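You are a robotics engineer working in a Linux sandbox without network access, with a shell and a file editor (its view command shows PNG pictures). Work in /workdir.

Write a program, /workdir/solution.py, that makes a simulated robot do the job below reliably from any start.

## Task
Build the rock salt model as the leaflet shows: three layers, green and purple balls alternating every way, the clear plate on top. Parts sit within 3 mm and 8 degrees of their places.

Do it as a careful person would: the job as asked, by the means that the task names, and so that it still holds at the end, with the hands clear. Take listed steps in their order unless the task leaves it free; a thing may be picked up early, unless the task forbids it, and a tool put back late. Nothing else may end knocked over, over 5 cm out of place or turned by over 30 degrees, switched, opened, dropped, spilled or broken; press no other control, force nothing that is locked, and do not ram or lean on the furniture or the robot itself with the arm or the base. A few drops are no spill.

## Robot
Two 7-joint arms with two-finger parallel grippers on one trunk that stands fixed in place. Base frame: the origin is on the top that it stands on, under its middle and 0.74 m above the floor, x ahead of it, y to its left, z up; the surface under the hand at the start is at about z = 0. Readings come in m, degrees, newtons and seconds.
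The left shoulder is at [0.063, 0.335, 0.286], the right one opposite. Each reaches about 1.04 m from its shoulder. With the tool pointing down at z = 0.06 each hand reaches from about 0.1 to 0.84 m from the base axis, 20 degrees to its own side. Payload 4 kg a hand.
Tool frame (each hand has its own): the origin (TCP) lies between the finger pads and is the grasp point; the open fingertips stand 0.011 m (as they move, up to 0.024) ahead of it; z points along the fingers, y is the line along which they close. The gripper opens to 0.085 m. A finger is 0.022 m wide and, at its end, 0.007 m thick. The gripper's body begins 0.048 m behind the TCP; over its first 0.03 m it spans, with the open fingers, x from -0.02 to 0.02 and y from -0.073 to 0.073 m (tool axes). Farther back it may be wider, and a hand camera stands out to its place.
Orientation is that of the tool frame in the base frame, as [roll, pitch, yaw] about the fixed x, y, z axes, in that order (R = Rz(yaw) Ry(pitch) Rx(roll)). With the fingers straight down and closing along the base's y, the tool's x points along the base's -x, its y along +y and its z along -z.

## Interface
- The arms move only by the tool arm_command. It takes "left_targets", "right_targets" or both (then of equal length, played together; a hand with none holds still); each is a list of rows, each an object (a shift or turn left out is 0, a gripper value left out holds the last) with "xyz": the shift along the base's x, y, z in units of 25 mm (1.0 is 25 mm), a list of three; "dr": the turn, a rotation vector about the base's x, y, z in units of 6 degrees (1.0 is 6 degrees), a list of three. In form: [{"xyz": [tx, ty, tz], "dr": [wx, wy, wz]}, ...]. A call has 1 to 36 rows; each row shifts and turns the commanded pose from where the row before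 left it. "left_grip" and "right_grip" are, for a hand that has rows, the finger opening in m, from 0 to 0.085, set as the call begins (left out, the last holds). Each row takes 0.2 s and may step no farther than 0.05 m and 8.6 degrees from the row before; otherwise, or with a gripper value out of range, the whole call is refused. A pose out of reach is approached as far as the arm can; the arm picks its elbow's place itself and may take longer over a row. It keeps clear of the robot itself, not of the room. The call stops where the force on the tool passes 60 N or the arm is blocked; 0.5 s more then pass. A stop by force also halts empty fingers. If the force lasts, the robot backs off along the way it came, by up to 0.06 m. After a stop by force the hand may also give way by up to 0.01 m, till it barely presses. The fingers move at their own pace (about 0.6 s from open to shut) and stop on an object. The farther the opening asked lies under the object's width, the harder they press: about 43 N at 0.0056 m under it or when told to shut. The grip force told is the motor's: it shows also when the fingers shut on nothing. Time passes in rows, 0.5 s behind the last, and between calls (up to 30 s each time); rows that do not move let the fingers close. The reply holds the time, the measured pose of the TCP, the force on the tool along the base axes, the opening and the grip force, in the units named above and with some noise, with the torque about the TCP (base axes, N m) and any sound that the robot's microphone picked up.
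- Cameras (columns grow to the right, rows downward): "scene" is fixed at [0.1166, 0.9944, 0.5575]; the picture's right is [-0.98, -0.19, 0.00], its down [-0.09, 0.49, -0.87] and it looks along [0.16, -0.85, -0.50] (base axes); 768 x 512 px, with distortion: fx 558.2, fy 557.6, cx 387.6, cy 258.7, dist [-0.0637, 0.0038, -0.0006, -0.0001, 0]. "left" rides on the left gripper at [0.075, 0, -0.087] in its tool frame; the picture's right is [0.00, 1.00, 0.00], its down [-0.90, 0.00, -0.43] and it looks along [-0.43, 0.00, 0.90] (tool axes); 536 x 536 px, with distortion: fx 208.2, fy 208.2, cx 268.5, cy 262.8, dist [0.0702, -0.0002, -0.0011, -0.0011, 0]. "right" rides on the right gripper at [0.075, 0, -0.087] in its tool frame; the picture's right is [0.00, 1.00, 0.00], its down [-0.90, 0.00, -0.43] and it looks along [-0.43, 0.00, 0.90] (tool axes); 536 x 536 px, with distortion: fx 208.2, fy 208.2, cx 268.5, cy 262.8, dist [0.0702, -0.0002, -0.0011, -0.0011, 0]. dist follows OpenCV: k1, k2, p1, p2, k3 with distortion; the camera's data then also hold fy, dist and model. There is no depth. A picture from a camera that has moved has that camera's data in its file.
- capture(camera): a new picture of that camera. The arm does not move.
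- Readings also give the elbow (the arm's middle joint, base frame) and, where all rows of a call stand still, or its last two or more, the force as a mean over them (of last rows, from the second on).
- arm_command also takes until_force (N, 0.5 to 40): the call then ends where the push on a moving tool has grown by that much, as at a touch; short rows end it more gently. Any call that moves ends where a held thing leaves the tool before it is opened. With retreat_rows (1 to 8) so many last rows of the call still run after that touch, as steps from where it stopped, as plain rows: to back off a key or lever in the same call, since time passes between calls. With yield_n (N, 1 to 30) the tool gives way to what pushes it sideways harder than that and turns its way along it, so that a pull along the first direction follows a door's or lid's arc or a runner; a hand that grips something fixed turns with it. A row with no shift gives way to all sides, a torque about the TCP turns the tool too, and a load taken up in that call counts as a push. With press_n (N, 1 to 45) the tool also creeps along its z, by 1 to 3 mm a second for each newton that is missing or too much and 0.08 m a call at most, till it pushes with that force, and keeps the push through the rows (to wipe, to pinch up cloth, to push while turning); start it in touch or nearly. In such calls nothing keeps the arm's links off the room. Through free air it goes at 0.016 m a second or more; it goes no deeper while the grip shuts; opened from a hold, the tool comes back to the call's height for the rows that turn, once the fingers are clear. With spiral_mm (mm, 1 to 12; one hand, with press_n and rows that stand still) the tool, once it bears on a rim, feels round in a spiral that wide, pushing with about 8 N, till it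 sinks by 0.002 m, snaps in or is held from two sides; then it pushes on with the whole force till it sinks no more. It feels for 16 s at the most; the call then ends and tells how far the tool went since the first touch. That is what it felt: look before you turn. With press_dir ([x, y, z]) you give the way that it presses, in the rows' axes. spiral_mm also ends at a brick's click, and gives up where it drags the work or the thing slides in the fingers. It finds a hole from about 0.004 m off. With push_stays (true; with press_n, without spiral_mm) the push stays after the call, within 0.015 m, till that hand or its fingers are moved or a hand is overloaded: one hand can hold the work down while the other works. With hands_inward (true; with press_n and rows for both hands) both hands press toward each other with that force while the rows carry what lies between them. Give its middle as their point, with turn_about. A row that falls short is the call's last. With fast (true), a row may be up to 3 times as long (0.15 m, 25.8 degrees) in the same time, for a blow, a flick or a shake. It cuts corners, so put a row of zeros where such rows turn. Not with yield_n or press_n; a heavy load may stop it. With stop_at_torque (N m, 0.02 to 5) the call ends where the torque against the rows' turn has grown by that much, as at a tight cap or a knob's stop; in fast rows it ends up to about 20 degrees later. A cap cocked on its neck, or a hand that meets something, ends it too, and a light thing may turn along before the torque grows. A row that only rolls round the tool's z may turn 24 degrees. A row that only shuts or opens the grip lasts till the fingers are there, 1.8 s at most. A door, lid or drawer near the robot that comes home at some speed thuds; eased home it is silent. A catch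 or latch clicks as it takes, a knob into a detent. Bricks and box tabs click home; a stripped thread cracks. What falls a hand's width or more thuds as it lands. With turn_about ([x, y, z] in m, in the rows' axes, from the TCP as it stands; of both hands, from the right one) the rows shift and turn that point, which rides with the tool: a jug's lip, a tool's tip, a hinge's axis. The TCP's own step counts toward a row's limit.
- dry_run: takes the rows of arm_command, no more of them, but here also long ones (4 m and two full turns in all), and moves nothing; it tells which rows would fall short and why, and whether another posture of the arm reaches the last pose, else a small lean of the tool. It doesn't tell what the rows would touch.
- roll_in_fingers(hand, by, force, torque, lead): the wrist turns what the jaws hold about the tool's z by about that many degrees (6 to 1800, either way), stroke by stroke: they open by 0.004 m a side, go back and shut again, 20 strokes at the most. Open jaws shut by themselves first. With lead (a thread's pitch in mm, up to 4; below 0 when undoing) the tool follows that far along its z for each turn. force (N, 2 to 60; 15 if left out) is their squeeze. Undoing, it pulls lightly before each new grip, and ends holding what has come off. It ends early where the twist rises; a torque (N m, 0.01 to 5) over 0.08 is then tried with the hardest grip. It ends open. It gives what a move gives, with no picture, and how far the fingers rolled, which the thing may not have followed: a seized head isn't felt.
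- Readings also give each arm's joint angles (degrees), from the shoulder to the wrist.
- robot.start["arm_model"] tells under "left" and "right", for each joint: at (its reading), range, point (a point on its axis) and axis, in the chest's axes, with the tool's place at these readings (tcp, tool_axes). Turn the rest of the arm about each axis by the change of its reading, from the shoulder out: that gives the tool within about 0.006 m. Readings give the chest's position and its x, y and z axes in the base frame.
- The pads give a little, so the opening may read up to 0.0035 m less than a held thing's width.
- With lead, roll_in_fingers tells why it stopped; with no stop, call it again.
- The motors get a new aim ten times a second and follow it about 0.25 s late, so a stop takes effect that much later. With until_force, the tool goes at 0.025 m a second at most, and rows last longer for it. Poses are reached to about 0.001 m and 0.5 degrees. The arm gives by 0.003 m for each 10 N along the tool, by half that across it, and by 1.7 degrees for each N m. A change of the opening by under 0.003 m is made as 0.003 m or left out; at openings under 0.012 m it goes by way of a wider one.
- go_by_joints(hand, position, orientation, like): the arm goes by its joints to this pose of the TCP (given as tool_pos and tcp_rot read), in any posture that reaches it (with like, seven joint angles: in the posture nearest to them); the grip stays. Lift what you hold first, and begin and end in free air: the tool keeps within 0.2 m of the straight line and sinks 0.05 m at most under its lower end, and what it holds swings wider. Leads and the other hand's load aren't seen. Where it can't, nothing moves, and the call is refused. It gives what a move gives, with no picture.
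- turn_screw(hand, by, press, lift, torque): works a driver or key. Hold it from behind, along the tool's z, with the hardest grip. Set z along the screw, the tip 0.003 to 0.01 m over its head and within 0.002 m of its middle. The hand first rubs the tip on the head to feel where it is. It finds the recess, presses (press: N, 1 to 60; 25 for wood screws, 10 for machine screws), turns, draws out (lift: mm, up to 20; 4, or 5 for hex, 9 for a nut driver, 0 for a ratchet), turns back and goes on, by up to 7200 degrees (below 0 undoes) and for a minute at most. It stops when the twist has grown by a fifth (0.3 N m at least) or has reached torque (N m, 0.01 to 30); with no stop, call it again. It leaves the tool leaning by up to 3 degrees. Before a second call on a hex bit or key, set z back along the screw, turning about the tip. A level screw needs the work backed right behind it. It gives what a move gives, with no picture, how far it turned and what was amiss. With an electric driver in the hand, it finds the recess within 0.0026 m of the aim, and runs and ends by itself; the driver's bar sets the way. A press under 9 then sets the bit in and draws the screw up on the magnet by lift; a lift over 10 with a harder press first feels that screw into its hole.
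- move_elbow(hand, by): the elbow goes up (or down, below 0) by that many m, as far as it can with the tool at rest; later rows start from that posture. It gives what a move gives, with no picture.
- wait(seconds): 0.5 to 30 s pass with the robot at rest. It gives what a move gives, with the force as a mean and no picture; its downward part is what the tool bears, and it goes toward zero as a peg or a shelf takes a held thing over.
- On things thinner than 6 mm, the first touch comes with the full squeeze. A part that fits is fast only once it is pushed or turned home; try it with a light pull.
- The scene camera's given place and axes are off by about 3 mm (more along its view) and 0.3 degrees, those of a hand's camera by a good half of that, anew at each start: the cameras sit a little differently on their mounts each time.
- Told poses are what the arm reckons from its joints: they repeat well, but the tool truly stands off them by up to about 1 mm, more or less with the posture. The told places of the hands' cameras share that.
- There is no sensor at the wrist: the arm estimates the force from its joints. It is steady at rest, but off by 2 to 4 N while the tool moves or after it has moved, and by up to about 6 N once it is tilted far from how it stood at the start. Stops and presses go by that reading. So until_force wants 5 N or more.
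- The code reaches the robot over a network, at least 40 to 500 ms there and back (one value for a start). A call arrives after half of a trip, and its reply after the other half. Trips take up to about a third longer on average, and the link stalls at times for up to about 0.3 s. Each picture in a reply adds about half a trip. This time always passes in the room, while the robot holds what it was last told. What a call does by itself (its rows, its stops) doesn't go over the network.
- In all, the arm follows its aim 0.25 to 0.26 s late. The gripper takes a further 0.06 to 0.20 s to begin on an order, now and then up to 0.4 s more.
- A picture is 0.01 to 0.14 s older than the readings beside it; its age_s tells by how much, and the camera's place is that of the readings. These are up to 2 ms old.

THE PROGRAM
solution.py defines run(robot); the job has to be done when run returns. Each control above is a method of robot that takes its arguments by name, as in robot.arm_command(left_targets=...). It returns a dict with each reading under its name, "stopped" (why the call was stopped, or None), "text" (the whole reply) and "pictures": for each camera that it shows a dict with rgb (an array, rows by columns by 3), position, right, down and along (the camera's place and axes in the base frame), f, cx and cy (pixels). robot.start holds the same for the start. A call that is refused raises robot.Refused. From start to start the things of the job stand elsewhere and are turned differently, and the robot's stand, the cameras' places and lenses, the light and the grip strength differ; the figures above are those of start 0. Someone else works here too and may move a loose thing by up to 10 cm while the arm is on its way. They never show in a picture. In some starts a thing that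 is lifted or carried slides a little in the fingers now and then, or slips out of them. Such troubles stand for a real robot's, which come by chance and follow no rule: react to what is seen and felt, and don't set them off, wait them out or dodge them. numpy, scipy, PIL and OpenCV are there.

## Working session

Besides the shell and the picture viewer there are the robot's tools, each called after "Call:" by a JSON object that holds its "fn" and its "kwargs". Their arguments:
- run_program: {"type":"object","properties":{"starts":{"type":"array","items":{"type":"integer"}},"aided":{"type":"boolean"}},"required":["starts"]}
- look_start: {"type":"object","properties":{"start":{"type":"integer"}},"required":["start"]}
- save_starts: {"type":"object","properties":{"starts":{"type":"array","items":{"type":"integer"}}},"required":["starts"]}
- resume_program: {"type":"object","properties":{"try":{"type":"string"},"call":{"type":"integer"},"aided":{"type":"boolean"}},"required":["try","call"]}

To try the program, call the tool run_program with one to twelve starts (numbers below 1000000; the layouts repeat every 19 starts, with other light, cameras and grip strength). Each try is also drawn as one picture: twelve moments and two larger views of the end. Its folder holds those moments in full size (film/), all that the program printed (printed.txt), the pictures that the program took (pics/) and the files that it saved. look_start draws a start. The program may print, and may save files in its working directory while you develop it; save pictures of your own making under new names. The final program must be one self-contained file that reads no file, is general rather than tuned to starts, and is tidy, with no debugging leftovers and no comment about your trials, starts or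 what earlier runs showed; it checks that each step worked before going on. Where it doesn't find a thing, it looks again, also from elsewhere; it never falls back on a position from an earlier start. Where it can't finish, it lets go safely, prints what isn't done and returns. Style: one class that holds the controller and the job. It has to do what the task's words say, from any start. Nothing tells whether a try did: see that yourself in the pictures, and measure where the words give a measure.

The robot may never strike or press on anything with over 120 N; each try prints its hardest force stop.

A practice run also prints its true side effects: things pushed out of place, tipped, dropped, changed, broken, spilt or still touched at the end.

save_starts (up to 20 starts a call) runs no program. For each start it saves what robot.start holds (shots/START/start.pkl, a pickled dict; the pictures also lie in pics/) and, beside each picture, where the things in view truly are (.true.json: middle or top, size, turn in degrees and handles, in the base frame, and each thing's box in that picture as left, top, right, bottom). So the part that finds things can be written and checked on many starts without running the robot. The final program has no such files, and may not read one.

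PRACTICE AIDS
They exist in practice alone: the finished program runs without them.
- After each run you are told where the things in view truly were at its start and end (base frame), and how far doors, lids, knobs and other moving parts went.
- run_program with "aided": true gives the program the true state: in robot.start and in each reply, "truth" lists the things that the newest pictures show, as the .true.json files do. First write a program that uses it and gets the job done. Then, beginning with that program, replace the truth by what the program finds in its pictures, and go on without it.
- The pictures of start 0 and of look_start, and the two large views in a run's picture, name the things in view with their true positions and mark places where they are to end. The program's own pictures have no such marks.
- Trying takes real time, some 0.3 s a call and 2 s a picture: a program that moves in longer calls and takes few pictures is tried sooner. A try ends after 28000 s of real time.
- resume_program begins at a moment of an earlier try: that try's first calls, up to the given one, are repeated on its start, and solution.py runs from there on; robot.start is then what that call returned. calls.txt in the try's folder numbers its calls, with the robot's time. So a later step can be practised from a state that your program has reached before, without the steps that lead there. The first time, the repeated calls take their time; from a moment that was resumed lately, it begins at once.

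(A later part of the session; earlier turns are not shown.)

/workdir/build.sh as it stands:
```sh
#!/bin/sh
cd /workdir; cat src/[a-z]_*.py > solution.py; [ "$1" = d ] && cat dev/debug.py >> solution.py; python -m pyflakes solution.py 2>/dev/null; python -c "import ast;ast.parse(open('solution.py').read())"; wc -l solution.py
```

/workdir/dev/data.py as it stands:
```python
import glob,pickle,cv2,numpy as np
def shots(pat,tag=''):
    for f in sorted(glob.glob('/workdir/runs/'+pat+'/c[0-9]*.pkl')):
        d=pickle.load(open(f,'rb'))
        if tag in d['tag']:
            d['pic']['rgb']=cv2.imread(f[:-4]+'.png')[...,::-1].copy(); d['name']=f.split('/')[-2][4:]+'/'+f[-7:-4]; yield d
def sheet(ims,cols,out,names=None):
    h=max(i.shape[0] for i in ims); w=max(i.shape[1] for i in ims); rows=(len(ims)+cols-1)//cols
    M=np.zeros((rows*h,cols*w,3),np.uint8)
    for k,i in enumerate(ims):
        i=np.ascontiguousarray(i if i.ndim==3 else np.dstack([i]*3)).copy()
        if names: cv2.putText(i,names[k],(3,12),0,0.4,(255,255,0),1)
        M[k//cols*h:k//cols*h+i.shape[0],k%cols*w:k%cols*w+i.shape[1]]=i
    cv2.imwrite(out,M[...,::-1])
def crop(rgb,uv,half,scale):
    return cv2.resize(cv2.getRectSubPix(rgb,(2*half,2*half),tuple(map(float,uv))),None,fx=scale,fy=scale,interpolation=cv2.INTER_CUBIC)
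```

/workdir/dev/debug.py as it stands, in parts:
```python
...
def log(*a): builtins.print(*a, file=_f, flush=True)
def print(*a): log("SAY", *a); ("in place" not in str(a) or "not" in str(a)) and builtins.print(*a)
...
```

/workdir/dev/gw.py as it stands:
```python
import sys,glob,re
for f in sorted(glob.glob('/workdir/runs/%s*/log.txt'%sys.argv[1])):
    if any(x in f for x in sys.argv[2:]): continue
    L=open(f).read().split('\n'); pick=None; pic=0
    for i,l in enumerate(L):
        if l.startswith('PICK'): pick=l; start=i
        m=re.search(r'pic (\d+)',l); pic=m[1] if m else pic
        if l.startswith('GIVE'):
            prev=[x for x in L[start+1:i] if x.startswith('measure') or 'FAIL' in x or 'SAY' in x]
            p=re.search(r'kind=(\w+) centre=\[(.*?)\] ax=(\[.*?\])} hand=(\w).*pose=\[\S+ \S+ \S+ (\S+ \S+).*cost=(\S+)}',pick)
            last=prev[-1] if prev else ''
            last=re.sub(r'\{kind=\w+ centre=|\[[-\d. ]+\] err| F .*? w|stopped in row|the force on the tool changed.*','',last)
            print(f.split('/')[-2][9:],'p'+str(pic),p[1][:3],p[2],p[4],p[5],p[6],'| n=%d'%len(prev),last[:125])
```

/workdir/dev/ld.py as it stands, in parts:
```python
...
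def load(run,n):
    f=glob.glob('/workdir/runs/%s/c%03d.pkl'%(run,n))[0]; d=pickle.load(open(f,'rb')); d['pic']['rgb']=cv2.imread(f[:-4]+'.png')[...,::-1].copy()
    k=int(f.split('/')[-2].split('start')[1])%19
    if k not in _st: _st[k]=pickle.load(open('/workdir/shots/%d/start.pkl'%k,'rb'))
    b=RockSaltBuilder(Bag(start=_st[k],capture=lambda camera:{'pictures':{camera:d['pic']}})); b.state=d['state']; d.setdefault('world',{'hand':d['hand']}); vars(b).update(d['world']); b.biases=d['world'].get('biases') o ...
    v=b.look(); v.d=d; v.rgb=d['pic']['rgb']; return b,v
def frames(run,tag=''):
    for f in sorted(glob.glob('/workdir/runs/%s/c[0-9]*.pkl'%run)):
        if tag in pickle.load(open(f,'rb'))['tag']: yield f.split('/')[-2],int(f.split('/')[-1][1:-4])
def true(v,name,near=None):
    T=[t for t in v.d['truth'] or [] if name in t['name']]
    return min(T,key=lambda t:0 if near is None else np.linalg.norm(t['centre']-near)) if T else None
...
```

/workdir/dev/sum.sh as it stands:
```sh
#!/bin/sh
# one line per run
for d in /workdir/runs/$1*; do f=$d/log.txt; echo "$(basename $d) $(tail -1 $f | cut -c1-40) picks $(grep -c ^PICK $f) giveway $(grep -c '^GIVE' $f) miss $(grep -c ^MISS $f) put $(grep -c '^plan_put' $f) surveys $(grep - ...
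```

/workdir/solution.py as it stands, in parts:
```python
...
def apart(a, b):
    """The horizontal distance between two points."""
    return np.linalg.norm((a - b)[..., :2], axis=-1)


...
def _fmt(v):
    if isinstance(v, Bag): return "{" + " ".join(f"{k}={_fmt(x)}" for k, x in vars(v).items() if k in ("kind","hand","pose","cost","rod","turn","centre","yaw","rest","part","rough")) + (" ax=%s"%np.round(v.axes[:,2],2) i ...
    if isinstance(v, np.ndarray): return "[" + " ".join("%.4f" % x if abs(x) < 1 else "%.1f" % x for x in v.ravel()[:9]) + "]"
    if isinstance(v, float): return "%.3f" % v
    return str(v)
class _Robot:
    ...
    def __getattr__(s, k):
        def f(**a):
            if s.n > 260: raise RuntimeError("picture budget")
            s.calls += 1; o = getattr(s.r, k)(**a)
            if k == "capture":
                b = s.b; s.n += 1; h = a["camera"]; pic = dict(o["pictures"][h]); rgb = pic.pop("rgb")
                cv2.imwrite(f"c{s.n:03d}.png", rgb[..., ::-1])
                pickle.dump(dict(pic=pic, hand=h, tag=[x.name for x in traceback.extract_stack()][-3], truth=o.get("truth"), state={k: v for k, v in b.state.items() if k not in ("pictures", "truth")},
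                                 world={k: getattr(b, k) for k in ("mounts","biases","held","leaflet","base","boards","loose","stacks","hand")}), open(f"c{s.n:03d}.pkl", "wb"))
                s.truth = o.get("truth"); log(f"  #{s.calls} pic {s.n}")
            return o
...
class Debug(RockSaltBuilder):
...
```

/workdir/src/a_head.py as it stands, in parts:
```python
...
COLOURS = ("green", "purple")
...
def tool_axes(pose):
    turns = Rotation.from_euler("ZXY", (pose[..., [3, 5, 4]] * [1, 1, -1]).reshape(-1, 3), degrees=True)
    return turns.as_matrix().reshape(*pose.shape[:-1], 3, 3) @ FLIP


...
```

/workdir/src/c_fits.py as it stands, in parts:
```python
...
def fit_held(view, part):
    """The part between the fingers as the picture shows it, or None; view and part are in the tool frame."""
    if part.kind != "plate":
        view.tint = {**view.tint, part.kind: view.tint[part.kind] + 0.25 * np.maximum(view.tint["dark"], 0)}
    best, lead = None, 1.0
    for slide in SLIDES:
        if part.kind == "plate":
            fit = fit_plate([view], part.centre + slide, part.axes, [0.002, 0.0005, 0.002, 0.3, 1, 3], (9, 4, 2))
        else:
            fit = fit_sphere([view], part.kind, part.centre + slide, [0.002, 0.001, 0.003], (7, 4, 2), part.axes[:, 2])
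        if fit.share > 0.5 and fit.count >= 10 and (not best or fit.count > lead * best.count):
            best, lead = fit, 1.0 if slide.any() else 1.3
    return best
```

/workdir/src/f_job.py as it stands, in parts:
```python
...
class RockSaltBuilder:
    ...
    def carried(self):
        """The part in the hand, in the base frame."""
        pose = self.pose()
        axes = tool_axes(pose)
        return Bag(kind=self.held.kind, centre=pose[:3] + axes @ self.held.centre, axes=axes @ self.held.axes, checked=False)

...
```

Call:
{"fn": "run_program", "kwargs": {"starts": [71,72,73,74,75,76,77,78,79,80,81,85], "aided": true}}

```text
start 71: the program ran to its end; ended at 704 s after 375 calls; force stops 0; side effects: none; picture: runs/017_start71/film.png
truly, at the start (base frame, m): lattice base middle [0.291, 0.049, 0.083], turned 84.0 degrees; green chloride ball middle [0.168, -0.365, 0.022], turned 79.0 degrees; purple sodium ball middle [0.336, -0.321, 0.022], turned -17.0 degrees; green chloride ball middle [0.123, -0.142, 0.022], turned 128.0 degrees; purple sodium ball middle [0.253, -0.138, 0.034], turned -147.0 degrees; purple sodium ball middle [0.237, -0.181, 0.034], turned 102.0 degrees; green chloride ball middle [0.153, 0.057, 0.022], turned 55.0 degrees; purple sodium ball middle [0.256, 0.366, 0.022], turned 66.0 degrees; green chloride ball middle [0.354, 0.21, 0.022], turned -169.0 degrees; green chloride ball middle [0.151, -0.078, 0.022], turned 88.0 degrees; purple sodium ball middle [0.342, 0.287, 0.022], turned -79.0 degrees; green chloride ball middle [0.172, -0.01, 0.022], turned 151.0 degrees; purple sodium ball middle [0.14, 0.196, 0.022], turned 54.0 degrees; top plate middle [0.365, -0.247, 0.014], turned -104.0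 degrees; leaflet middle [0.559, 0.079, 0.133], turned -97.0 degrees; peg board middle [0.245, -0.18, 0.014], turned -90.0 degrees
truly, at the end (base frame, m): lattice base middle [0.291, 0.049, 0.083], turned 84.0 degrees; green chloride ball middle [0.271, 0.073, 0.13], turned -153.0 degrees; purple sodium ball middle [0.27, 0.073, 0.086], turned -56.0 degrees; green chloride ball middle [0.267, 0.029, 0.086], turned -65.0 degrees; purple sodium ball middle [0.266, 0.029, 0.042], turned 50.0 degrees; purple sodium ball middle [0.311, 0.025, 0.086], turned 35.0 degrees; green chloride ball middle [0.31, 0.025, 0.042], turned 57.0 degrees; purple sodium ball middle [0.267, 0.029, 0.13], turned -89.0 degrees; green chloride ball middle [0.271, 0.073, 0.042], turned 35.0 degrees; green chloride ball middle [0.315, 0.069, 0.086], turned -92.0 degrees; purple sodium ball middle [0.315, 0.068, 0.042], turned 34.0 degrees; green chloride ball middle [0.311, 0.026, 0.13], turned 55.0 degrees; purple sodium ball middle [0.315, 0.069, 0.13], turned 138.0 degrees; top plate middle [0.29, 0.05, 0.165], turned -96.0 degrees
The model is built.

start 72: the program ran to its end; ended at 906 s after 455 calls; force stops 0; side effects: none; picture: runs/017_start72/film.png
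truly, at the start (base frame, m): lattice base middle [0.33, 0.126, 0.083], turned 96.0 degrees; green chloride ball middle [0.172, 0.042, 0.022], turned -99.0 degrees; purple sodium ball middle [0.263, -0.24, 0.022], turned 133.0 degrees; green chloride ball middle [0.204, -0.278, 0.022], turned -23.0 degrees; purple sodium ball middle [0.214, 0.182, 0.022], turned 128.0 degrees; purple sodium ball middle [0.26, -0.07, 0.034], turned 30.0 degrees; green chloride ball middle [0.378, -0.219, 0.022], turned 0.0 degrees; purple sodium ball middle [0.276, 0.483, 0.022], turned 112.0 degrees; green chloride ball middle [0.219, 0.128, 0.022], turned -169.0 degrees; green chloride ball middle [0.193, 0.271, 0.022], turned 39.0 degrees; purple sodium ball middle [0.356, 0.359, 0.022], turned -105.0 degrees; green chloride ball middle [0.39, 0.277, 0.022], turned -63.0 degrees; purple sodium ball middle [0.218, 0.389, 0.022], turned -41.0 degrees; top plate middle [0.353, -0.298, 0.014], turned -159.0 degrees; leaflet middle [0.544, 0.02, 0.133], turned -83.0 degrees; peg board middle [0.295, 0.34, 0.014], turned -90.0 degrees
truly, at the end (base frame, m): lattice base middle [0.33, 0.126, 0.083], turned 96.0 degrees; green chloride ball middle [0.305, 0.145, 0.042], turned 92.0 degrees; purple sodium ball middle [0.354, 0.107, 0.086], turned 71.0 degrees; green chloride ball middle [0.31, 0.101, 0.086], turned 153.0 degrees; purple sodium ball middle [0.35, 0.15, 0.042], turned -142.0 degrees; purple sodium ball middle [0.311, 0.102, 0.042], turned 97.0 degrees; green chloride ball middle [0.355, 0.106, 0.042], turned 23.0 degrees; purple sodium ball middle [0.306, 0.146, 0.086], turned 123.0 degrees; green chloride ball middle [0.306, 0.146, 0.13], turned 112.0 degrees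; green chloride ball middle [0.354, 0.106, 0.13], turned -62.0 degrees; purple sodium ball middle [0.311, 0.102, 0.13], turned 111.0 degrees; green chloride ball middle [0.35, 0.15, 0.086], turned 39.0 degrees; purple sodium ball middle [0.35, 0.151, 0.13], turned 5.0 degrees; top plate middle [0.33, 0.127, 0.165], turned -174.0 degrees; collection rack middle [0.355, -0.805, 0.042], turned -90.0 degrees; peg board middle [0.295, 0.34, 0.014], turned -90.0 degrees
The model is built.

start 73: the program ran to its end; ended at 703 s after 375 calls; force stops 0; side effects: none; picture: runs/017_start73/film.png
truly, at the start (base frame, m): lattice base middle [0.384, -0.049, 0.083], turned -73.0 degrees; green chloride ball middle [0.427, -0.256, 0.022], turned 105.0 degrees; purple sodium ball middle [0.38, -0.468, 0.022], turned 117.0 degrees; green chloride ball middle [0.223, -0.114, 0.022], turned -81.0 degrees; purple sodium ball middle [0.326, -0.173, 0.022], turned -16.0 degrees; purple sodium ball middle [0.428, -0.324, 0.022], turned 70.0 degrees; green chloride ball middle [0.341, -0.326, 0.034], turned -47.0 degrees; purple sodium ball middle [0.257, 0.208, 0.022], turned -90.0 degrees; green chloride ball middle [0.31, 0.183, 0.034], turned 115.0 degrees; green chloride ball middle [0.446, 0.124, 0.022], turned 134.0 degrees; purple sodium ball middle [0.357, 0.267, 0.022], turned -160.0 degrees; green chloride ball middle [0.421, 0.219, 0.022], turned -139.0 degrees; purple sodium ball middle [0.228, 0.116, 0.022], turned -127.0 degrees; top plate middle [0.147, -0.446, 0.014], turned 24.0 degrees; peg board middle [0.345, 0.14, 0.014], turned -90.0 degrees; leaflet middle [0.589, -0.168, 0.133], turned -91.0 degrees
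truly, at the end (base frame, m): lattice base middle [0.384, -0.049, 0.083], turned -73.0 degrees; green chloride ball middle [0.369, -0.076, 0.086], turned -179.0 degrees; purple sodium ball middle [0.399, -0.022, 0.042], turned -158.0 degrees; green chloride ball middle [0.411, -0.064, 0.042], turned -161.0 degrees; purple sodium ball middle [0.369, -0.077, 0.042], turned -44.0 degrees; purple sodium ball middle [0.369, -0.077, 0.13], turned 11.0 degrees; green chloride ball middle [0.411, -0.064, 0.13], turned -61.0 degrees; purple sodium ball middle [0.411, -0.064, 0.086], turned 92.0 degrees; green chloride ball middle [0.399, -0.021, 0.086], turned -132.0 degrees; green chloride ball middle [0.357, -0.034, 0.042], turned 29.0 degrees; purple sodium ball middle [0.398, -0.022, 0.13], turned 110.0 degrees; green chloride ball middle [0.357, -0.033, 0.13], turned -18.0 degrees; purple sodium ball middle [0.357, -0.034, 0.086], turned -44.0 degrees; top plate middle [0.384, -0.048, 0.165], turned 107.0 degrees; peg board middle [0.345, -0.28, 0.014], turned -90.0 degrees
The model is built.

start 74: the program ran to its end; ended at 757 s after 420 calls; force stops 0; side effects: none; picture: runs/017_start74/film.png
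truly, at the start (base frame, m): lattice base middle [0.315, 0.137, 0.083], turned -167.0 degrees; green chloride ball middle [0.419, -0.074, 0.022], turned 96.0 degrees; purple sodium ball middle [0.276, -0.227, 0.022], turned -131.0 degrees; green chloride ball middle [0.441, -0.13, 0.022], turned 155.0 degrees; purple sodium ball middle [0.319, -0.267, 0.022], turned 93.0 degrees; purple sodium ball middle [0.247, -0.175, 0.022], turned -107.0 degrees; green chloride ball middle [0.274, -0.306, 0.022], turned -97.0 degrees; purple sodium ball middle [0.368, 0.399, 0.034], turned -179.0 degrees; green chloride ball middle [0.372, 0.329, 0.034], turned -62.0 degrees; green chloride ball middle [0.461, 0.085, 0.022], turned -60.0 degrees; purple sodium ball middle [0.472, 0.382, 0.022], turned 93.0 degrees; green chloride ball middle [0.347, 0.475, 0.022], turned -133.0 degrees; purple sodium ball middle [0.266, 0.28, 0.022], turned 40.0 degrees; top plate middle [0.473, -0.225, 0.014], turned 59.0 degrees; peg board middle [0.386, 0.328, 0.014], turned -87.0 degrees; leaflet middle [0.644, 0.051, 0.133], turned -91.0 degrees
truly, at the end (base frame, m): lattice base middle [0.315, 0.137, 0.083], turned -167.0 degrees; green chloride ball middle [0.341, 0.121, 0.086], turned -121.0 degrees; purple sodium ball middle [0.298, 0.111, 0.086], turned 40.0 degrees; green chloride ball middle [0.299, 0.111, 0.042], turned -83.0 degrees; purple sodium ball middle [0.341, 0.12, 0.13], turned 104.0 degrees; purple sodium ball middle [0.332, 0.164, 0.086], turned -103.0 degrees; green chloride ball middle [0.331, 0.163, 0.13], turned -10.0 degrees; purple sodium ball middle [0.289, 0.154, 0.13], turned -16.0 degrees; green chloride ball middle [0.288, 0.154, 0.086], turned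 -156.0 degrees; green chloride ball middle [0.331, 0.164, 0.042], turned 58.0 degrees; purple sodium ball middle [0.342, 0.121, 0.042], turned 35.0 degrees; green chloride ball middle [0.298, 0.111, 0.13], turned 163.0 degrees; purple sodium ball middle [0.289, 0.153, 0.042], turned -85.0 degrees; top plate middle [0.315, 0.137, 0.165], turned 103.0 degrees; collection rack middle [0.405, -0.805, 0.042], turned -90.0 degrees; peg board middle [0.387, 0.328, 0.014], turned -87.0 degrees
The model is built.

start 75: the program ran to its end; ended at 830 s after 377 calls; force stops 0; side effects: none; picture: runs/017_start75/film.png
truly, at the start (base frame, m): lattice base middle [0.279, -0.056, 0.083], turned -88.0 degrees; green chloride ball middle [0.206, 0.051, 0.022], turned 167.0 degrees; purple sodium ball middle [0.174, -0.353, 0.022], turned -34.0 degrees; green chloride ball middle [0.372, -0.322, 0.022], turned 98.0 degrees; purple sodium ball middle [0.319, -0.359, 0.022], turned -145.0 degrees; purple sodium ball middle [0.396, -0.214, 0.022], turned -73.0 degrees; green chloride ball middle [0.21, -0.172, 0.022], turned -117.0 degrees; purple sodium ball middle [0.165, -0.026, 0.022], turned 65.0 degrees; green chloride ball middle [0.411, -0.055, 0.022], turned -104.0 degrees; green chloride ball middle [0.204, 0.167, 0.022], turned 105.0 degrees; purple sodium ball middle [0.39, 0.301, 0.022], turned 130.0 degrees; green chloride ball middle [0.394, 0.251, 0.022], turned 58.0 degrees; purple sodium ball middle [0.273, 0.325, 0.022], turned 81.0 degrees; top plate middle [0.226, -0.479, 0.014], turned 49.0 degrees; leaflet middle [0.576, -0.138, 0.133], turned -93.0 degrees; peg board middle [0.286, -0.228, 0.014], turned -90.0 degrees
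truly, at the end (base frame, m): lattice base middle [0.279, -0.056, 0.083], turned -88.0 degrees; green chloride ball middle [0.3, -0.033, 0.086], turned -120.0 degrees; purple sodium ball middle [0.258, -0.079, 0.13], turned 101.0 degrees; purple sodium ball middle [0.301, -0.033, 0.13], turned -57.0 degrees; purple sodium ball middle [0.258, -0.078, 0.042], turned 91.0 degrees; green chloride ball middle [0.256, -0.034, 0.042], turned -147.0 degrees; purple sodium ball middle [0.3, -0.033, 0.042], turned 54.0 degrees; green chloride ball middle [0.302, -0.077, 0.042], turned 154.0 degrees; green chloride ball middle [0.256, -0.034, 0.13], turned -88.0 degrees; purple sodium ball middle [0.302, -0.076, 0.086], turned -138.0 degrees; green chloride ball middle [0.258, -0.079, 0.086], turned -136.0 degrees; purple sodium ball middle [0.256, -0.035, 0.086], turned -165.0 degrees; top plate middle [0.279, -0.055, 0.165], turned 92.0 degrees
The model is built.

start 76: the program ran to its end; ended at 858 s after 443 calls; force stops 0; side effects: none; picture: runs/017_start76/film.png
truly, at the start (base frame, m): lattice base middle [0.382, 0.17, 0.083], turned -170.0 degrees; green chloride ball middle [0.187, -0.154, 0.022], turned 67.0 degrees; purple sodium ball middle [0.371, -0.046, 0.022], turned -86.0 degrees; green chloride ball middle [0.35, -0.24, 0.022], turned -17.0 degrees; purple sodium ball middle [0.385, -0.004, 0.022], turned 99.0 degrees; purple sodium ball middle [0.303, 0.032, 0.034], turned -64.0 degrees; green chloride ball middle [0.421, 0.05, 0.022], turned -144.0 degrees; purple sodium ball middle [0.208, 0.238, 0.022], turned -84.0 degrees; green chloride ball middle [0.184, 0.173, 0.022], turned 148.0 degrees; green chloride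 ball middle [0.28, 0.539, 0.022], turned 121.0 degrees; purple sodium ball middle [0.237, 0.134, 0.022], turned 110.0 degrees; green chloride ball middle [0.15, 0.497, 0.022], turned -93.0 degrees; purple sodium ball middle [0.328, 0.277, 0.022], turned 90.0 degrees; top plate middle [0.147, 0.005, 0.014], turned 165.0 degrees; peg board middle [0.295, -0.03, 0.014], turned -90.0 degrees; leaflet middle [0.622, 0.185, 0.133], turned -95.0 degrees
truly, at the end (base frame, m): lattice base middle [0.382, 0.17, 0.083], turned -170.0 degrees; green chloride ball middle [0.364, 0.145, 0.042], turned -107.0 degrees; purple sodium ball middle [0.4, 0.196, 0.086], turned 151.0 degrees; green chloride ball middle [0.408, 0.152, 0.086], turned -108.0 degrees; purple sodium ball middle [0.356, 0.188, 0.042], turned -47.0 degrees; purple sodium ball middle [0.364, 0.144, 0.086], turned -161.0 degrees; green chloride ball middle [0.4, 0.196, 0.042], turned -25.0 degrees; purple sodium ball middle [0.357, 0.189, 0.13], turned 60.0 degrees; green chloride ball middle [0.365, 0.145, 0.13], turned 166.0 degrees; green chloride ball middle [0.357, 0.188, 0.086], turned -98.0 degrees; purple sodium ball middle [0.407, 0.152, 0.042], turned 125.0 degrees; green chloride ball middle [0.4, 0.196, 0.13], turned 114.0 degrees; purple sodium ball middle [0.408, 0.152, 0.13], turned -94.0 degrees; top plate middle [0.382, 0.17, 0.165], turned -80.0 degrees; collection rack middle [0.355, -0.755, 0.042], turned -90.0 degrees; peg board middle [0.242, 0.432, 0.014], turned -75.0 degrees
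green: not held
The model is built.

start 77: the program ran to its end; ended at 722 s after 392 calls; force stops 0; side effects: none; picture: runs/017_start77/film.png
truly, at the start (base frame, m): lattice base middle [0.402, -0.076, 0.083], turned -100.0 degrees; green chloride ball middle [0.384, -0.233, 0.022], turned 25.0 degrees; purple sodium ball middle [0.27, -0.072, 0.022], turned 153.0 degrees; green chloride ball middle [0.453, -0.309, 0.022], turned -111.0 degrees; purple sodium ball middle [0.246, -0.173, 0.022], turned 138.0 degrees; purple sodium ball middle [0.326, -0.421, 0.011], turned 7.0 degrees; green chloride ball middle [0.416, -0.457, 0.022], turned 44.0 degrees; purple sodium ball middle [0.377, 0.105, 0.034], turned 51.0 degrees; green chloride ball middle [0.42, 0.038, 0.022], turned 145.0 degrees; green chloride ball middle [0.274, 0.056, 0.022], turned 89.0 degrees; purple sodium ball middle [0.276, -0.03, 0.022], turned 46.0 degrees; green chloride ball middle [0.444, 0.14, 0.022], turned -20.0 degrees; purple sodium ball middle [0.302, 0.263, 0.022], turned -103.0 degrees; top plate middle [0.135, -0.462, 0.014], turned 97.0 degrees; leaflet middle [0.607, -0.084, 0.133], turned -86.0 degrees; peg board middle [0.32, -0.3, 0.014], turned -83.0 degrees
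truly, at the end (base frame, m): lattice base middle [0.402, -0.076, 0.083], turned -100.0 degrees; green chloride ball middle [0.421, -0.101, 0.13], turned -29.0 degrees; purple sodium ball middle [0.428, -0.057, 0.042], turned 135.0 degrees; green chloride ball middle [0.384, -0.05, 0.13], turned -12.0 degrees; purple sodium ball middle [0.377, -0.094, 0.042], turned -80.0 degrees; purple sodium ball middle [0.377, -0.094, 0.13], turned 149.0 degrees; green chloride ball middle [0.428, -0.057, 0.086], turned 112.0 degrees; purple sodium ball middle [0.384, -0.05, 0.086], turned 40.0 degrees; green chloride ball middle [0.384, -0.05, 0.042], turned 85.0 degrees; green chloride ball middle [0.377, -0.094, 0.086], turned -56.0 degrees; purple sodium ball middle [0.42, -0.101, 0.086], turned -71.0 degrees; green chloride ball middle [0.42, -0.102, 0.042], turned -156.0 degrees; purple sodium ball middle [0.428, -0.057, 0.13], turned -100.0 degrees; top plate middle [0.403, -0.075, 0.165], turned 170.0 degrees; peg board middle [0.32, -0.3, 0.014], turned -83.0 degrees
The model is built.

start 78: the program ran to its end; ended at 719 s after 353 calls; force stops 0; side effects: none; picture: runs/017_start78/film.png
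truly, at the start (base frame, m): lattice base middle [0.447, -0.004, 0.083], turned 101.0 degrees; green chloride ball middle [0.347, -0.159, 0.034], turned -9.0 degrees; purple sodium ball middle [0.223, 0.061, 0.022], turned -91.0 degrees; green chloride ball middle [0.23, -0.249, 0.022], turned 130.0 degrees; purple sodium ball middle [0.28, -0.187, 0.022], turned 38.0 degrees; purple sodium ball middle [0.233, -0.183, 0.022], turned -141.0 degrees; green chloride ball middle [0.433, -0.21, 0.022], turned 54.0 degrees; purple sodium ball middle [0.397, 0.319, 0.022], turned -36.0 degrees; green chloride ball middle [0.465, 0.171, 0.022], turned 62.0 degrees; green chloride ball middle [0.399, 0.118, 0.022], turned 68.0 degrees; purple sodium ball middle [0.34, -0.058, 0.022], turned -94.0 degrees; green chloride ball middle [0.261, 0.291, 0.034], turned -56.0 degrees; purple sodium ball middle [0.426, 0.245, 0.022], turned -68.0 degrees; top plate middle [0.4, -0.337, 0.014], turned 38.0 degrees; peg board middle [0.345, -0.18, 0.014], turned -90.0 degrees; leaflet middle [0.686, -0.015, 0.133], turned -90.0 degrees
truly, at the end (base frame, m): lattice base middle [0.447, -0.004, 0.083], turned 101.0 degrees; green chloride ball middle [0.429, -0.03, 0.086], turned -145.0 degrees; purple sodium ball middle [0.421, 0.014, 0.086], turned 85.0 degrees; green chloride ball middle [0.465, 0.021, 0.086], turned -72.0 degrees; purple sodium ball middle [0.43, -0.03, 0.13], turned -85.0 degrees; purple sodium ball middle [0.465, 0.022, 0.042], turned -125.0 degrees; green chloride ball middle [0.422, 0.014, 0.13], turned 49.0 degrees; purple sodium ball middle [0.465, 0.022, 0.13], turned -10.0 degrees; green chloride ball middle [0.473, -0.021, 0.042], turned -54.0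 degrees; green chloride ball middle [0.422, 0.013, 0.042], turned -46.0 degrees; purple sodium ball middle [0.43, -0.03, 0.042], turned 86.0 degrees; green chloride ball middle [0.473, -0.021, 0.13], turned 63.0 degrees; purple sodium ball middle [0.473, -0.021, 0.086], turned -157.0 degrees; top plate middle [0.448, -0.005, 0.165], turned 11.0 degrees
The model is built.

start 79: the program ran to its end; ended at 1028 s after 496 calls; force stops 0; side effects: none; picture: runs/017_start79/film.png
truly, at the start (base frame, m): lattice base middle [0.359, 0.066, 0.083], turned 173.0 degrees; green chloride ball middle [0.207, -0.075, 0.022], turned 110.0 degrees; purple sodium ball middle [0.221, -0.212, 0.022], turned -11.0 degrees; green chloride ball middle [0.196, -0.131, 0.022], turned 6.0 degrees; purple sodium ball middle [0.394, -0.152, 0.022], turned 60.0 degrees; purple sodium ball middle [0.182, -0.204, 0.022], turned -112.0 degrees; green chloride ball middle [0.333, -0.047, 0.015], turned 1.0 degrees; purple sodium ball middle [0.389, 0.395, 0.022], turned 57.0 degrees; green chloride ball middle [0.38, 0.207, 0.022], turned -89.0 degrees; green chloride ball middle [0.228, 0.103, 0.022], turned -29.0 degrees; purple sodium ball middle [0.288, 0.39, 0.022], turned 1.0 degrees; green chloride ball middle [0.169, 0.115, 0.022], turned -173.0 degrees; purple sodium ball middle [0.17, 0.049, 0.022], turned 95.0 degrees; top plate middle [0.304, -0.381, 0.014], turned 64.0 degrees; leaflet middle [0.576, 0.142, 0.133], turned -83.0 degrees; peg board middle [0.302, -0.163, 0.014], turned -89.0 degrees
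truly, at the end (base frame, m): lattice base middle [0.359, 0.066, 0.083], turned 173.0 degrees; green chloride ball middle [0.335, 0.046, 0.13], turned -76.0 degrees; purple sodium ball middle [0.334, 0.046, 0.086], turned -124.0 degrees; green chloride ball middle [0.339, 0.09, 0.086], turned -76.0 degrees; purple sodium ball middle [0.378, 0.042, 0.042], turned 76.0 degrees; purple sodium ball middle [0.383, 0.085, 0.086], turned -125.0 degrees; green chloride ball middle [0.383, 0.086, 0.13], turned 45.0 degrees; purple sodium ball middle [0.378, 0.041, 0.13], turned 142.0 degrees; green chloride ball middle [0.334, 0.047, 0.042], turned -8.0 degrees; green chloride ball middle [0.383, 0.085, 0.042], turned 71.0 degrees; purple sodium ball middle [0.34, 0.091, 0.13], turned 86.0 degrees; green chloride ball middle [0.378, 0.041, 0.086], turned 175.0 degrees; purple sodium ball middle [0.339, 0.091, 0.042], turned -69.0 degrees; top plate middle [0.359, 0.067, 0.165], turned 83.0 degrees; collection rack middle [0.355, -0.855, 0.042], turned -90.0 degrees; peg board middle [0.295, 0.29, 0.014], turned -90.0 degrees
purple: not held
The model is built.

start 80: the program ran to its end; ended at 672 s after 378 calls; force stops 0; side effects: none; picture: runs/017_start80/film.png
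truly, at the start (base frame, m): lattice base middle [0.387, 0.131, 0.083], turned 93.0 degrees; green chloride ball middle [0.384, -0.24, 0.022], turned 163.0 degrees; purple sodium ball middle [0.311, -0.066, 0.034], turned -54.0 degrees; green chloride ball middle [0.242, -0.106, 0.022], turned 61.0 degrees; purple sodium ball middle [0.355, -0.049, 0.034], turned -88.0 degrees; purple sodium ball middle [0.454, -0.115, 0.022], turned 144.0 degrees; green chloride ball middle [0.302, -0.242, 0.022], turned 105.0 degrees; purple sodium ball middle [0.293, 0.434, 0.034], turned 20.0 degrees; green chloride ball middle [0.226, 0.268, 0.022], turned 146.0 degrees; green chloride ball middle [0.244, 0.168, 0.022], turned 15.0 degrees; purple sodium ball middle [0.252, 0.217, 0.022], turned -112.0 degrees; green chloride ball middle [0.445, 0.374, 0.022], turned -150.0 degrees; purple sodium ball middle [0.456, 0.314, 0.022], turned -70.0 degrees; top plate middle [0.134, 0.018, 0.014], turned 20.0 degrees; leaflet middle [0.626, 0.169, 0.133], turned -98.0 degrees; peg board middle [0.36, -0.053, 0.014], turned -74.0 degrees
truly, at the end (base frame, m): lattice base middle [0.387, 0.131, 0.083], turned 93.0 degrees; green chloride ball middle [0.408, 0.154, 0.086], turned -106.0 degrees; purple sodium ball middle [0.41, 0.11, 0.086], turned 83.0 degrees; green chloride ball middle [0.366, 0.108, 0.086], turned -100.0 degrees; purple sodium ball middle [0.363, 0.152, 0.086], turned 63.0 degrees; purple sodium ball middle [0.365, 0.108, 0.042], turned -143.0 degrees; green chloride ball middle [0.41, 0.111, 0.13], turned -162.0 degrees; purple sodium ball middle [0.407, 0.154, 0.13], turned 9.0 degrees; green chloride ball middle [0.409, 0.111, 0.042], turned 157.0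 degrees; green chloride ball middle [0.364, 0.152, 0.042], turned -148.0 degrees; purple sodium ball middle [0.408, 0.155, 0.042], turned 6.0 degrees; green chloride ball middle [0.364, 0.152, 0.13], turned 73.0 degrees; purple sodium ball middle [0.366, 0.108, 0.13], turned -156.0 degrees; top plate middle [0.388, 0.131, 0.165], turned -87.0 degrees; peg board middle [0.33, 0.357, 0.014], turned -87.0 degrees; collection rack middle [0.405, -0.805, 0.042], turned -90.0 degrees
The model is built.

start 81: the program ran to its end; ended at 764 s after 415 calls; force stops 0; side effects: none; picture: runs/017_start81/film.png
truly, at the start (base frame, m): lattice base middle [0.339, 0.141, 0.083], turned -87.0 degrees; green chloride ball middle [0.137, 0.134, 0.022], turned -22.0 degrees; purple sodium ball middle [0.361, -0.06, 0.022], turned 26.0 degrees; green chloride ball middle [0.229, -0.037, 0.034], turned -42.0 degrees; purple sodium ball middle [0.275, -0.255, 0.022], turned 164.0 degrees; purple sodium ball middle [0.353, 0.014, 0.022], turned 25.0 degrees; green chloride ball middle [0.204, 0.074, 0.022], turned -167.0 degrees; purple sodium ball middle [0.345, 0.36, 0.022], turned -161.0 degrees; green chloride ball middle [0.137, 0.474, 0.022], turned 79.0 degrees; green chloride ball middle [0.154, 0.363, 0.022], turned -118.0 degrees; purple sodium ball middle [0.136, 0.212, 0.022], turned -14.0 degrees; green chloride ball middle [0.321, 0.259, 0.022], turned -119.0 degrees; purple sodium ball middle [0.214, 0.225, 0.022], turned 54.0 degrees; top plate middle [0.137, -0.187, 0.014], turned 73.0 degrees; leaflet middle [0.563, 0.108, 0.133], turned -83.0 degrees; peg board middle [0.245, -0.03, 0.014], turned -90.0 degrees
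truly, at the end (base frame, m): lattice base middle [0.339, 0.141, 0.083], turned -87.0 degrees; green chloride ball middle [0.315, 0.161, 0.042], turned 155.0 degrees; purple sodium ball middle [0.316, 0.161, 0.086], turned -140.0 degrees; green chloride ball middle [0.318, 0.117, 0.086], turned -88.0 degrees; purple sodium ball middle [0.362, 0.12, 0.086], turned 93.0 degrees; purple sodium ball middle [0.318, 0.118, 0.042], turned 126.0 degrees; green chloride ball middle [0.36, 0.164, 0.086], turned 156.0 degrees; purple sodium ball middle [0.319, 0.118, 0.13], turned 95.0 degrees; green chloride ball middle [0.362, 0.121, 0.13], turned 3.0 degrees; green chloride ball middle [0.315, 0.161, 0.13], turned 69.0 degrees; purple sodium ball middle [0.36, 0.165, 0.13], turned 61.0 degrees; green chloride ball middle [0.362, 0.12, 0.042], turned -118.0 degrees; purple sodium ball middle [0.36, 0.164, 0.042], turned 160.0 degrees; top plate middle [0.34, 0.14, 0.165], turned 94.0 degrees; collection rack middle [0.305, -0.755, 0.042], turned -90.0 degrees; peg board middle [0.245, 0.39, 0.014], turned -90.0 degrees
The model is built.

start 85: the program ran to its end; ended at 635 s after 347 calls; force stops 0; side effects: none; picture: runs/017_start85/film.png
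truly, at the start (base frame, m): lattice base middle [0.406, 0.033, 0.083], turned 2.0 degrees; green chloride ball middle [0.28, -0.086, 0.022], turned 52.0 degrees; purple sodium ball middle [0.221, -0.015, 0.022], turned -100.0 degrees; green chloride ball middle [0.462, -0.236, 0.022], turned 112.0 degrees; purple sodium ball middle [0.376, -0.134, 0.034], turned 139.0 degrees; purple sodium ball middle [0.427, -0.099, 0.022], turned -43.0 degrees; green chloride ball middle [0.266, -0.169, 0.022], turned 7.0 degrees; purple sodium ball middle [0.25, 0.063, 0.022], turned 110.0 degrees; green chloride ball middle [0.227, 0.147, 0.022], turned 50.0 degrees; green chloride ball middle [0.449, 0.235, 0.022], turned 63.0 degrees; purple sodium ball middle [0.335, 0.147, 0.022], turned 61.0 degrees; green chloride ball middle [0.264, 0.34, 0.022], turned -169.0 degrees; purple sodium ball middle [0.269, 0.285, 0.022], turned -13.0 degrees; top plate middle [0.398, -0.364, 0.014], turned 49.0 degrees; peg board middle [0.345, 0.24, 0.014], turned -90.0 degrees; peg board middle [0.345, -0.18, 0.014], turned -90.0 degrees
truly, at the end (base frame, m): lattice base middle [0.406, 0.033, 0.083], turned 2.0 degrees; green chloride ball middle [0.383, 0.054, 0.086], turned -118.0 degrees; purple sodium ball middle [0.428, 0.011, 0.13], turned 174.0 degrees; green chloride ball middle [0.384, 0.01, 0.042], turned -119.0 degrees; purple sodium ball middle [0.427, 0.056, 0.086], turned -85.0 degrees; purple sodium ball middle [0.429, 0.012, 0.042], turned -70.0 degrees; green chloride ball middle [0.427, 0.055, 0.13], turned 68.0 degrees; purple sodium ball middle [0.383, 0.054, 0.042], turned -49.0 degrees; green chloride ball middle [0.427, 0.056, 0.042], turned 144.0 degrees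; green chloride ball middle [0.428, 0.011, 0.086], turned -9.0 degrees; purple sodium ball middle [0.383, 0.054, 0.13], turned -163.0 degrees; green chloride ball middle [0.385, 0.011, 0.13], turned 72.0 degrees; purple sodium ball middle [0.385, 0.01, 0.086], turned -81.0 degrees; top plate middle [0.406, 0.034, 0.165], turned 92.0 degrees
The model is built.
```

```bash
cd /workdir && dev/sum.sh 017 | cut -c5- && python - <<'E'
import glob,re,collections,numpy as np
G=collections.defaultdict(list)
for f in sorted(glob.glob('/workdir/runs/017*/log.txt')):
    for l in open(f):
        if l.startswith('MARGINS'):
            st=list(map(int,l[9:16].split()))
            for rod,ch,m in eval(l[18:]):
                layer=st[rod]-(ch<0); G[layer,(rod+layer)%2,ch].append(m)
for k in sorted(G): print(k,len(G[k]),np.round(np.percentile(G[k],[0,10,50]),2))
E
grep -h "RECOUNT\|not seen" runs/017*/log.txt; grep -h "INSPECT .3 3 3 3" runs/017*/log.txt | sort | uniq -c
```

```text
start71 END calls 375 pics 115 cpu 67 picks 14 giveway 0 miss 0 put 2 surveys 1 unseen 0 nobase 6 lost 0 minshow 0.33
start72 END calls 455 pics 131 cpu 86 picks 19 giveway 2 miss 0 put 8 surveys 1 unseen 0 nobase 10 lost 0 minshow 0.33
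start73 END calls 375 pics 115 cpu 57 picks 14 giveway 0 miss 0 put 2 surveys 1 unseen 0 nobase 4 lost 0 minshow 0.33
start74 END calls 420 pics 127 cpu 72 picks 19 giveway 1 miss 0 put 6 surveys 1 unseen 0 nobase 11 lost 0 minshow 0.20
start75 END calls 377 pics 115 cpu 68 picks 14 giveway 0 miss 0 put 2 surveys 1 unseen 0 nobase 6 lost 0 minshow 0.35
start76 END calls 443 pics 136 cpu 75 picks 18 giveway 1 miss 0 put 4 surveys 2 unseen 0 nobase 7 lost 1 minshow 0.35
start77 END calls 392 pics 120 cpu 64 picks 16 giveway 0 miss 0 put 4 surveys 1 unseen 0 nobase 5 lost 0 minshow 0.39
start78 END calls 353 pics 113 cpu 58 picks 13 giveway 0 miss 1 put 0 surveys 1 unseen 0 nobase 2 lost 0 minshow 0.31
start79 END calls 496 pics 147 cpu 88 picks 21 giveway 1 miss 0 put 10 surveys 2 unseen 0 nobase 10 lost 1 minshow 0.29
start80 END calls 378 pics 118 cpu 63 picks 16 giveway 1 miss 0 put 2 surveys 1 unseen 0 nobase 4 lost 0 minshow 0.29
start81 END calls 415 pics 123 cpu 76 picks 16 giveway 0 miss 0 put 6 surveys 1 unseen 0 nobase 7 lost 0 minshow 0.29
start85 END calls 347 pics 111 cpu 55 picks 13 giveway 0 miss 0 put 0 surveys 1 unseen 0 nobase 1 lost 0 minshow 0.24
(0, 0, -1) 72 [0.68 0.74 0.76]
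(0, 0, 1) 31 [0.19 0.31 0.54]
(0, 1, -1) 63 [0.25 0.27 0.32]
(0, 1, 1) 42 [0.09 0.12 0.22]
(1, 0, -1) 30 [0.65 0.86 0.88]
(1, 0, 1) 63 [0.56 0.67 0.85]
(1, 1, -1) 32 [0.34 0.58 0.64]
(1, 1, 1) 72 [0.49 0.58 0.64]
(2, 0, -1) 13 [0.56 0.64 0.85]
(2, 0, 1) 32 [0.38 0.61 0.88]
(2, 1, -1) 13 [0.46 0.47 0.53]
(2, 1, 1) 30 [0.51 0.54 0.8 ]
     12 INSPECT [3 3 3 3] True
```

```bash
cd /workdir && python dev/gw.py 017 | cut -c1-220; grep -n -B8 -A8 MISS runs/017_start78/log.txt | cut -c1-230
```

```text
72 p14 gre 0.2167 0.1250 0.0220 r 300.0 0.0000 0.045 | n=2 measure False [0.2179 0.1294 0.0220] ax=[0. 0. 1.]} true-est [-44.9   6.6  -6. ] tilt 120
72 p25 gre 0.1743 0.1373 0.0220 r 315.0 0.0000 0.083 | n=2 measure True [0.1729 0.1369 0.0179] ax=[-0.79  0.04  0.62]} true-est [ 0.1 -0.9 -1.9] tilt 120
74 p98 gre 0.3454 0.4751 0.0220 l 240.0 0.0000 0.466 | n=2 measure False [0.3472 0.4752 0.0220] ax=[0. 0. 1.]} true-est [ 49.8 -32.2  -6. ] tilt 90
76 p85 gre 0.1501 0.4973 0.0220 l 0.0000 -20.0 1.569 | n=2 measure False [0.1492 0.4973 0.0220] ax=[0. 0. 1.]} true-est [-36.2 -61.3   0. ] tilt 180
79 p138 pla 0.3061 -0.3817 0.0000 r 30.0 -10.0 1.470 | n=3 measure False [0.3046 -0.3832 0.0000] ax=[ 0. -0.  1.]} true-est [-0.6  2.2 14. ] tilt 0
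80 p71 gre 0.4446 0.3755 0.0220 l 30.0 0.0000 0.482 | n=2 measure False [0.4443 0.3743 0.0220] ax=[0. 0. 1.]} true-est [-32.3 -59.3  -6. ] tilt 105
104-plan_install {kind=green rod=2 turn=225 pose=[0.4737 -0.0221 0.1240 -34.6 -0.0000 0.2000]}
105-  #66 t168 l m 16 [0.4737 -0.0221 0.2151 -34.6 0.0000 0.2000] err [ 0.  -1.   0.1] [0.3 0.  0. ] F [0.4, 1.7, -0.6] w 0.0304 J [41 36  1 73  0 71 -6] de 0.00 
106-  #67 pic 25
107-held {kind=green centre=[-0.0028 0.0001 0.0143] ax=[ 0. -0. -1.]} sh 0.83 n 25 true-est [ 1.6 -1.4  2.1] tilt 0
108-base True {centre=[0.4477 -0.0042 0.0000] yaw=100.697}
109-  #68 t170 l m 1 [0.4757 -0.0233 0.2173 -34.3 0.0000 0.2000] err [ 0.1  0.1 -0.2] [ 0.1  0.  -0. ] F [0.7, 1.2, -0.9] w 0.0304 J [41 36  1 73  0 72 -6] de 0.00 
110-  #69 t172 l c 24 [0.4757 -0.0233 0.1240 -34.3 0.0000 0.2000] err [ 0.3 -0.  75.9] [ 0.1  0.  -0. ] F [0.5, 1.1, -0.9] w 0.0304 J [41 37  1 74  0 69 -6] de 0.03 FAIL stopped in row 7 (left hand): the force on the tool changed 
111-  #70 t173 l m 2 [0.4760 -0.0233 0.2171 -34.2 0.0000 0.2000] err [0.  0.2 0.6] [ 0.   0.1 -0. ] F [-0.1, 0.6, -1.7] w 0.0304 J [41 36  1 73  0 72 -6] de 0.00 
112:MISS [0. 0. 0.]
113-  #71 t174 l m 1 [0.4757 -0.0233 0.2173 -34.3 0.0000 0.2000] err [ 0.2  0.1 -0.2] [ 0.1  0.  -0. ] F [-0.2, 0.7, -1.7] w 0.0304 J [41 36  1 73  0 71 -6] de 0.00 
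114-  #72 pic 26
115-held {kind=green centre=[-0.0032 -0.0000 0.0147] ax=[ 0. -0. -1.]} sh 0.83 n 25 true-est [ 1.7 -1.7  2.6] tilt 1
116-base True {centre=[0.4478 -0.0037 0.0000] yaw=100.659}
117-  #73 t176 l m 1 [0.4761 -0.0232 0.2177 -34.3 0.0000 0.2000] err [-0.1 -0.  -0.6] [-0.4  0.  -0. ] F [-0.3, 0.6, -1.9] w 0.0304 J [41 36  1 73  0 71 -5] de 0.00 
118-  #74 t180 l c 24 [0.4761 -0.0232 0.1240 -34.3 0.0000 0.2000] err [-2.6  1.2 25.9] [-0.4  0.  -0. ] F [-2.8, 3.1, 0.4] w 0.0304 J [41 40  0 79  0 61 -6] de 0.02 FAIL stopped in row 19 (left hand): the force on the tool changed
119-  #75 t183 l c 9 [0.4735 -0.0220 0.1240 -34.3 -0.0000 0.2000] err [ 0.1 -0.1  0.6] [ 0.1 -0.2 -0. ] F [-3.5, 4.3, 1.9] w 0.0304 J [41 41  0 81  0 58 -6] de 0.01 
120-  #76 pic 27
```

```bash
cd /workdir && cat > dev/hx.py <<'E'
exec(open('/workdir/dev/ld.py').read())
from multiprocessing import Pool
SP=[[0.002,0.001,0.003],[0.001,0.001,0.003],[0.0005,0.001,0.003]]
_fs=fit_sphere
def work(a):
    global fit_sphere
    b,v=load(*a)
    if not b.held or b.held.kind=='plate' or not v.d['truth']: return None
    pose=b.pose(); ax=tool_axes(pose); t=true(v,b.held.kind,b.carried().centre)
    if t is None or np.linalg.norm(t['centre']-b.carried().centre)>0.025: return None
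    tr=(np.array(t['centre'])-pose[:3])@ax; h0=Bag(**vars(b.held)); out=[tr-h0.centre]
    for sp in SP:
        fit_sphere=lambda vs,c,ce,s,r,axis=None:_fs(vs,c,ce,sp,r,axis)
        view=Bag(**{**vars(v.whole),"origin":ax.T@(v.origin-pose[:3]),"axes":ax.T@v.axes})
        f=fit_held(view,h0); out.append(tr-f.centre if f else np.full(3,np.nan))
    return a,h0.kind,np.array(out)*1000,pose[4]
F=[x for r in ('012*','017*','016*') for x in frames(r,'install')]
with Pool(2) as p: R=[r for r in p.map(work,F) if r]
pickle.dump(R,open('/tmp/hx.pkl','wb'))
for k in COLOURS:
    E=np.array([r[2] for r in R if r[1]==k]); print(k,len(E))
    for i,n in enumerate(['prior']+SP): print('  ',n,'x',np.round(np.nanpercentile(E[:,i,0],[0,2,16,50,84,98,100]),1),'z',np.round(np.nanpercentile(E[:,i,2],[0,2,50,98,100]),1),'y',np.round(np.nanpercentile(E[:,i,1],[0,50,100]),1),np.isnan(E[:,i,0]).sum())
E
time OMP_NUM_THREADS=1 OPENBLAS_NUM_THREADS=1 python dev/hx.py
```

```text
green 192
   prior x [-2.5 -1.9 -0.8  0.2  1.4  2.1  2.3] z [-4.  -1.3 -0.1  0.6  5. ] y [-2.  -0.   2.6] 0
   [0.002, 0.001, 0.003] x [-1.9 -1.6 -0.7  0.3  1.4  2.4  3.7] z [-2.6 -2.1 -0.1  1.3  1.6] y [-2.3 -0.2  1.6] 0
   [0.001, 0.001, 0.003] x [-1.8 -1.4 -0.7  0.2  1.3  2.2  3.1] z [-2.5 -1.5 -0.   1.2  1.3] y [-2.3 -0.1  1.6] 0
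   [0.0005, 0.001, 0.003] x [-2.1 -1.6 -0.7  0.2  1.3  2.   2.3] z [-2.3 -1.3  0.   1.1  1.4] y [-2.3 -0.1  1.6] 1
purple 307
   prior x [-2.1 -1.4 -0.4  0.2  1.3  2.5  2.9] z [-3.6 -1.7 -0.   0.8  1.3] y [-2.6 -0.5  2.2] 0
   [0.002, 0.001, 0.003] x [-2.1 -0.9 -0.3  0.3  1.5  2.3  2.7] z [-2.2 -1.4 -0.   1.   1.4] y [-3.  -0.5  1.6] 0
   [0.001, 0.001, 0.003] x [-2.2 -1.  -0.4  0.3  1.3  2.3  2.6] z [-2.1 -1.   0.   1.   1.3] y [-3.  -0.5  1.6] 0
   [0.0005, 0.001, 0.003] x [-2.1 -1.3 -0.4  0.3  1.4  2.4  2.8] z [-2.2 -1.1  0.   1.2  1.7] y [-3.  -0.5  1.7] 0
real	0m55.481s
user	1m45.076s
sys	0m3.261s
```

```bash
cd /workdir && sed -i 's/part.centre + slide, \[0.002, 0.001, 0.003\]/part.centre + slide, [0.001, 0.001, 0.003]/' src/c_fits.py && python - <<'E'
import glob,re
n=0
for f in sorted(glob.glob('/workdir/runs/0*/log.txt')):
    L=open(f).read().split('\n'); th=None; k=0
    for i,l in enumerate(L):
        m=re.match(r'\s+#\d+ t(\d+)',l)
        if m: t=int(m.group(1))
        if l.startswith('hold'): th=t; kind=re.search('kind=(\w+)',l).group(1); k+=1
        if 'left the tool' in l:
            m=re.search(r' ([mc]) (\d+) \[(.*?)\] err \[(.*?)\].*row (\d+)',l)
            print(f.split('/')[-2],'grasp',k,kind,'after',t-th,'s',m.group(1),'row',m.group(5),'of',m.group(2),'z %.3f'%(float(m.group(3).split()[2])+float(m.group(4).split()[2])/1000))
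    n+=k
print(n,'grasps')
E
```

```text
007_start2 grasp 51 green after 74 s m row 4 of 6 z 0.141
007_start2 grasp 60 green after 5 s m row 6 of 8 z 0.219
007_start2 grasp 97 green after 5 s m row 9 of 9 z 0.216
008_start2 grasp 2 purple after 9 s m row 28 of 26 z 0.214
008_start25 grasp 1 green after 11 s m row 34 of 34 z 0.216
008_start31 grasp 11 purple after 6 s m row 10 of 27 z 0.224
012_start49 grasp 9 green after 2 s m row 4 of 5 z 0.168
012_start49 grasp 15 plate after 4 s m row 6 of 8 z 0.221
012_start53 grasp 12 purple after 6 s m row 9 of 10 z 0.217
012_start55 grasp 6 purple after 2 s m row 2 of 2 z 0.055
013_start57 grasp 4 purple after 5 s m row 9 of 7 z 0.215
013_start58 grasp 6 green after 4 s m row 1 of 9 z 0.230
013_start58 grasp 12 purple after 2 s m row 3 of 6 z 0.133
013_start59 grasp 16 green after 5 s m row 6 of 10 z 0.222
013_start61 grasp 14 green after 3 s m row 5 of 6 z 0.170
016_start64 grasp 7 green after 3 s m row 4 of 5 z 0.161
016_start64 grasp 21 green after 5 s m row 4 of 11 z 0.225
016_start64 grasp 27 purple after 22 s m row 5 of 4 z 0.098
016_start65 grasp 9 green after 6 s m row 10 of 15 z 0.230
016_start66 grasp 11 purple after 5 s m row 8 of 8 z 0.320
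016_start66 grasp 32 purple after 58 s m row 1 of 1 z 0.230
016_start68 grasp 1 green after 16 s c row 11 of 23 z 0.175
016_start68 grasp 4 purple after 7 s m row 14 of 26 z 0.221
016_start68 grasp 14 purple after 4 s m row 6 of 6 z 0.229
016_start68 grasp 21 green after 5 s m row 4 of 13 z 0.227
016_start68 grasp 28 purple after 5 s m row 5 of 14 z 0.224
017_start76 grasp 4 green after 5 s m row 7 of 15 z 0.224
017_start79 grasp 12 purple after 5 s m row 5 of 10 z 0.223
990 grasps<stdin>:8: SyntaxWarning: invalid escape sequence '\w'
```

```bash
cd /workdir && cat > dev/pdrop.py <<'E'

# ---- practice harness: lets the plate go on its way to the rods
_rng = np.random.default_rng(int(_time.time()))
_follow = Debug.follow
def _drop(s, path, grip=None, still=0, careful=False):
    s.drops = getattr(s, "drops", 0)
    names = [x.name for x in traceback.extract_stack()]
    if not (s.held and s.held.kind == "plate" and names[-2] == "travel" and names[-3] == "install" and len(path) > 5 and s.drops < 6):
        return _follow(s, path, grip, still, careful)
    s.drops += 1
    k = int(np.clip(_rng.uniform(0.25, 1.05) * len(path), 1, len(path) - 1))
    _follow(s, path[:k + 1]); log("PDROP", k, len(path), _fmt(path[k]), "off %.3f" % apart(path[k], s.base.centre))
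    return _follow(s, path[k:], 0.04, 2)
Debug.follow = _drop
_survey = Debug.survey
def _sv(s, tour):
    _survey(s, tour)
    log("PLATE", [(t["centre"], t["tilt"]) for t in s.robot.truth or [] if "plate" in t["name"]], [_fmt(p) for p in s.loose if p.kind == "plate"], s.capped)
Debug.survey = _sv
PATIENCE = 14
E
./build.sh d && sed -i 's/s.n > 260/s.n > 300/' solution.py && cat dev/pdrop.py >> solution.py
```

```text
1636 solution.py
```

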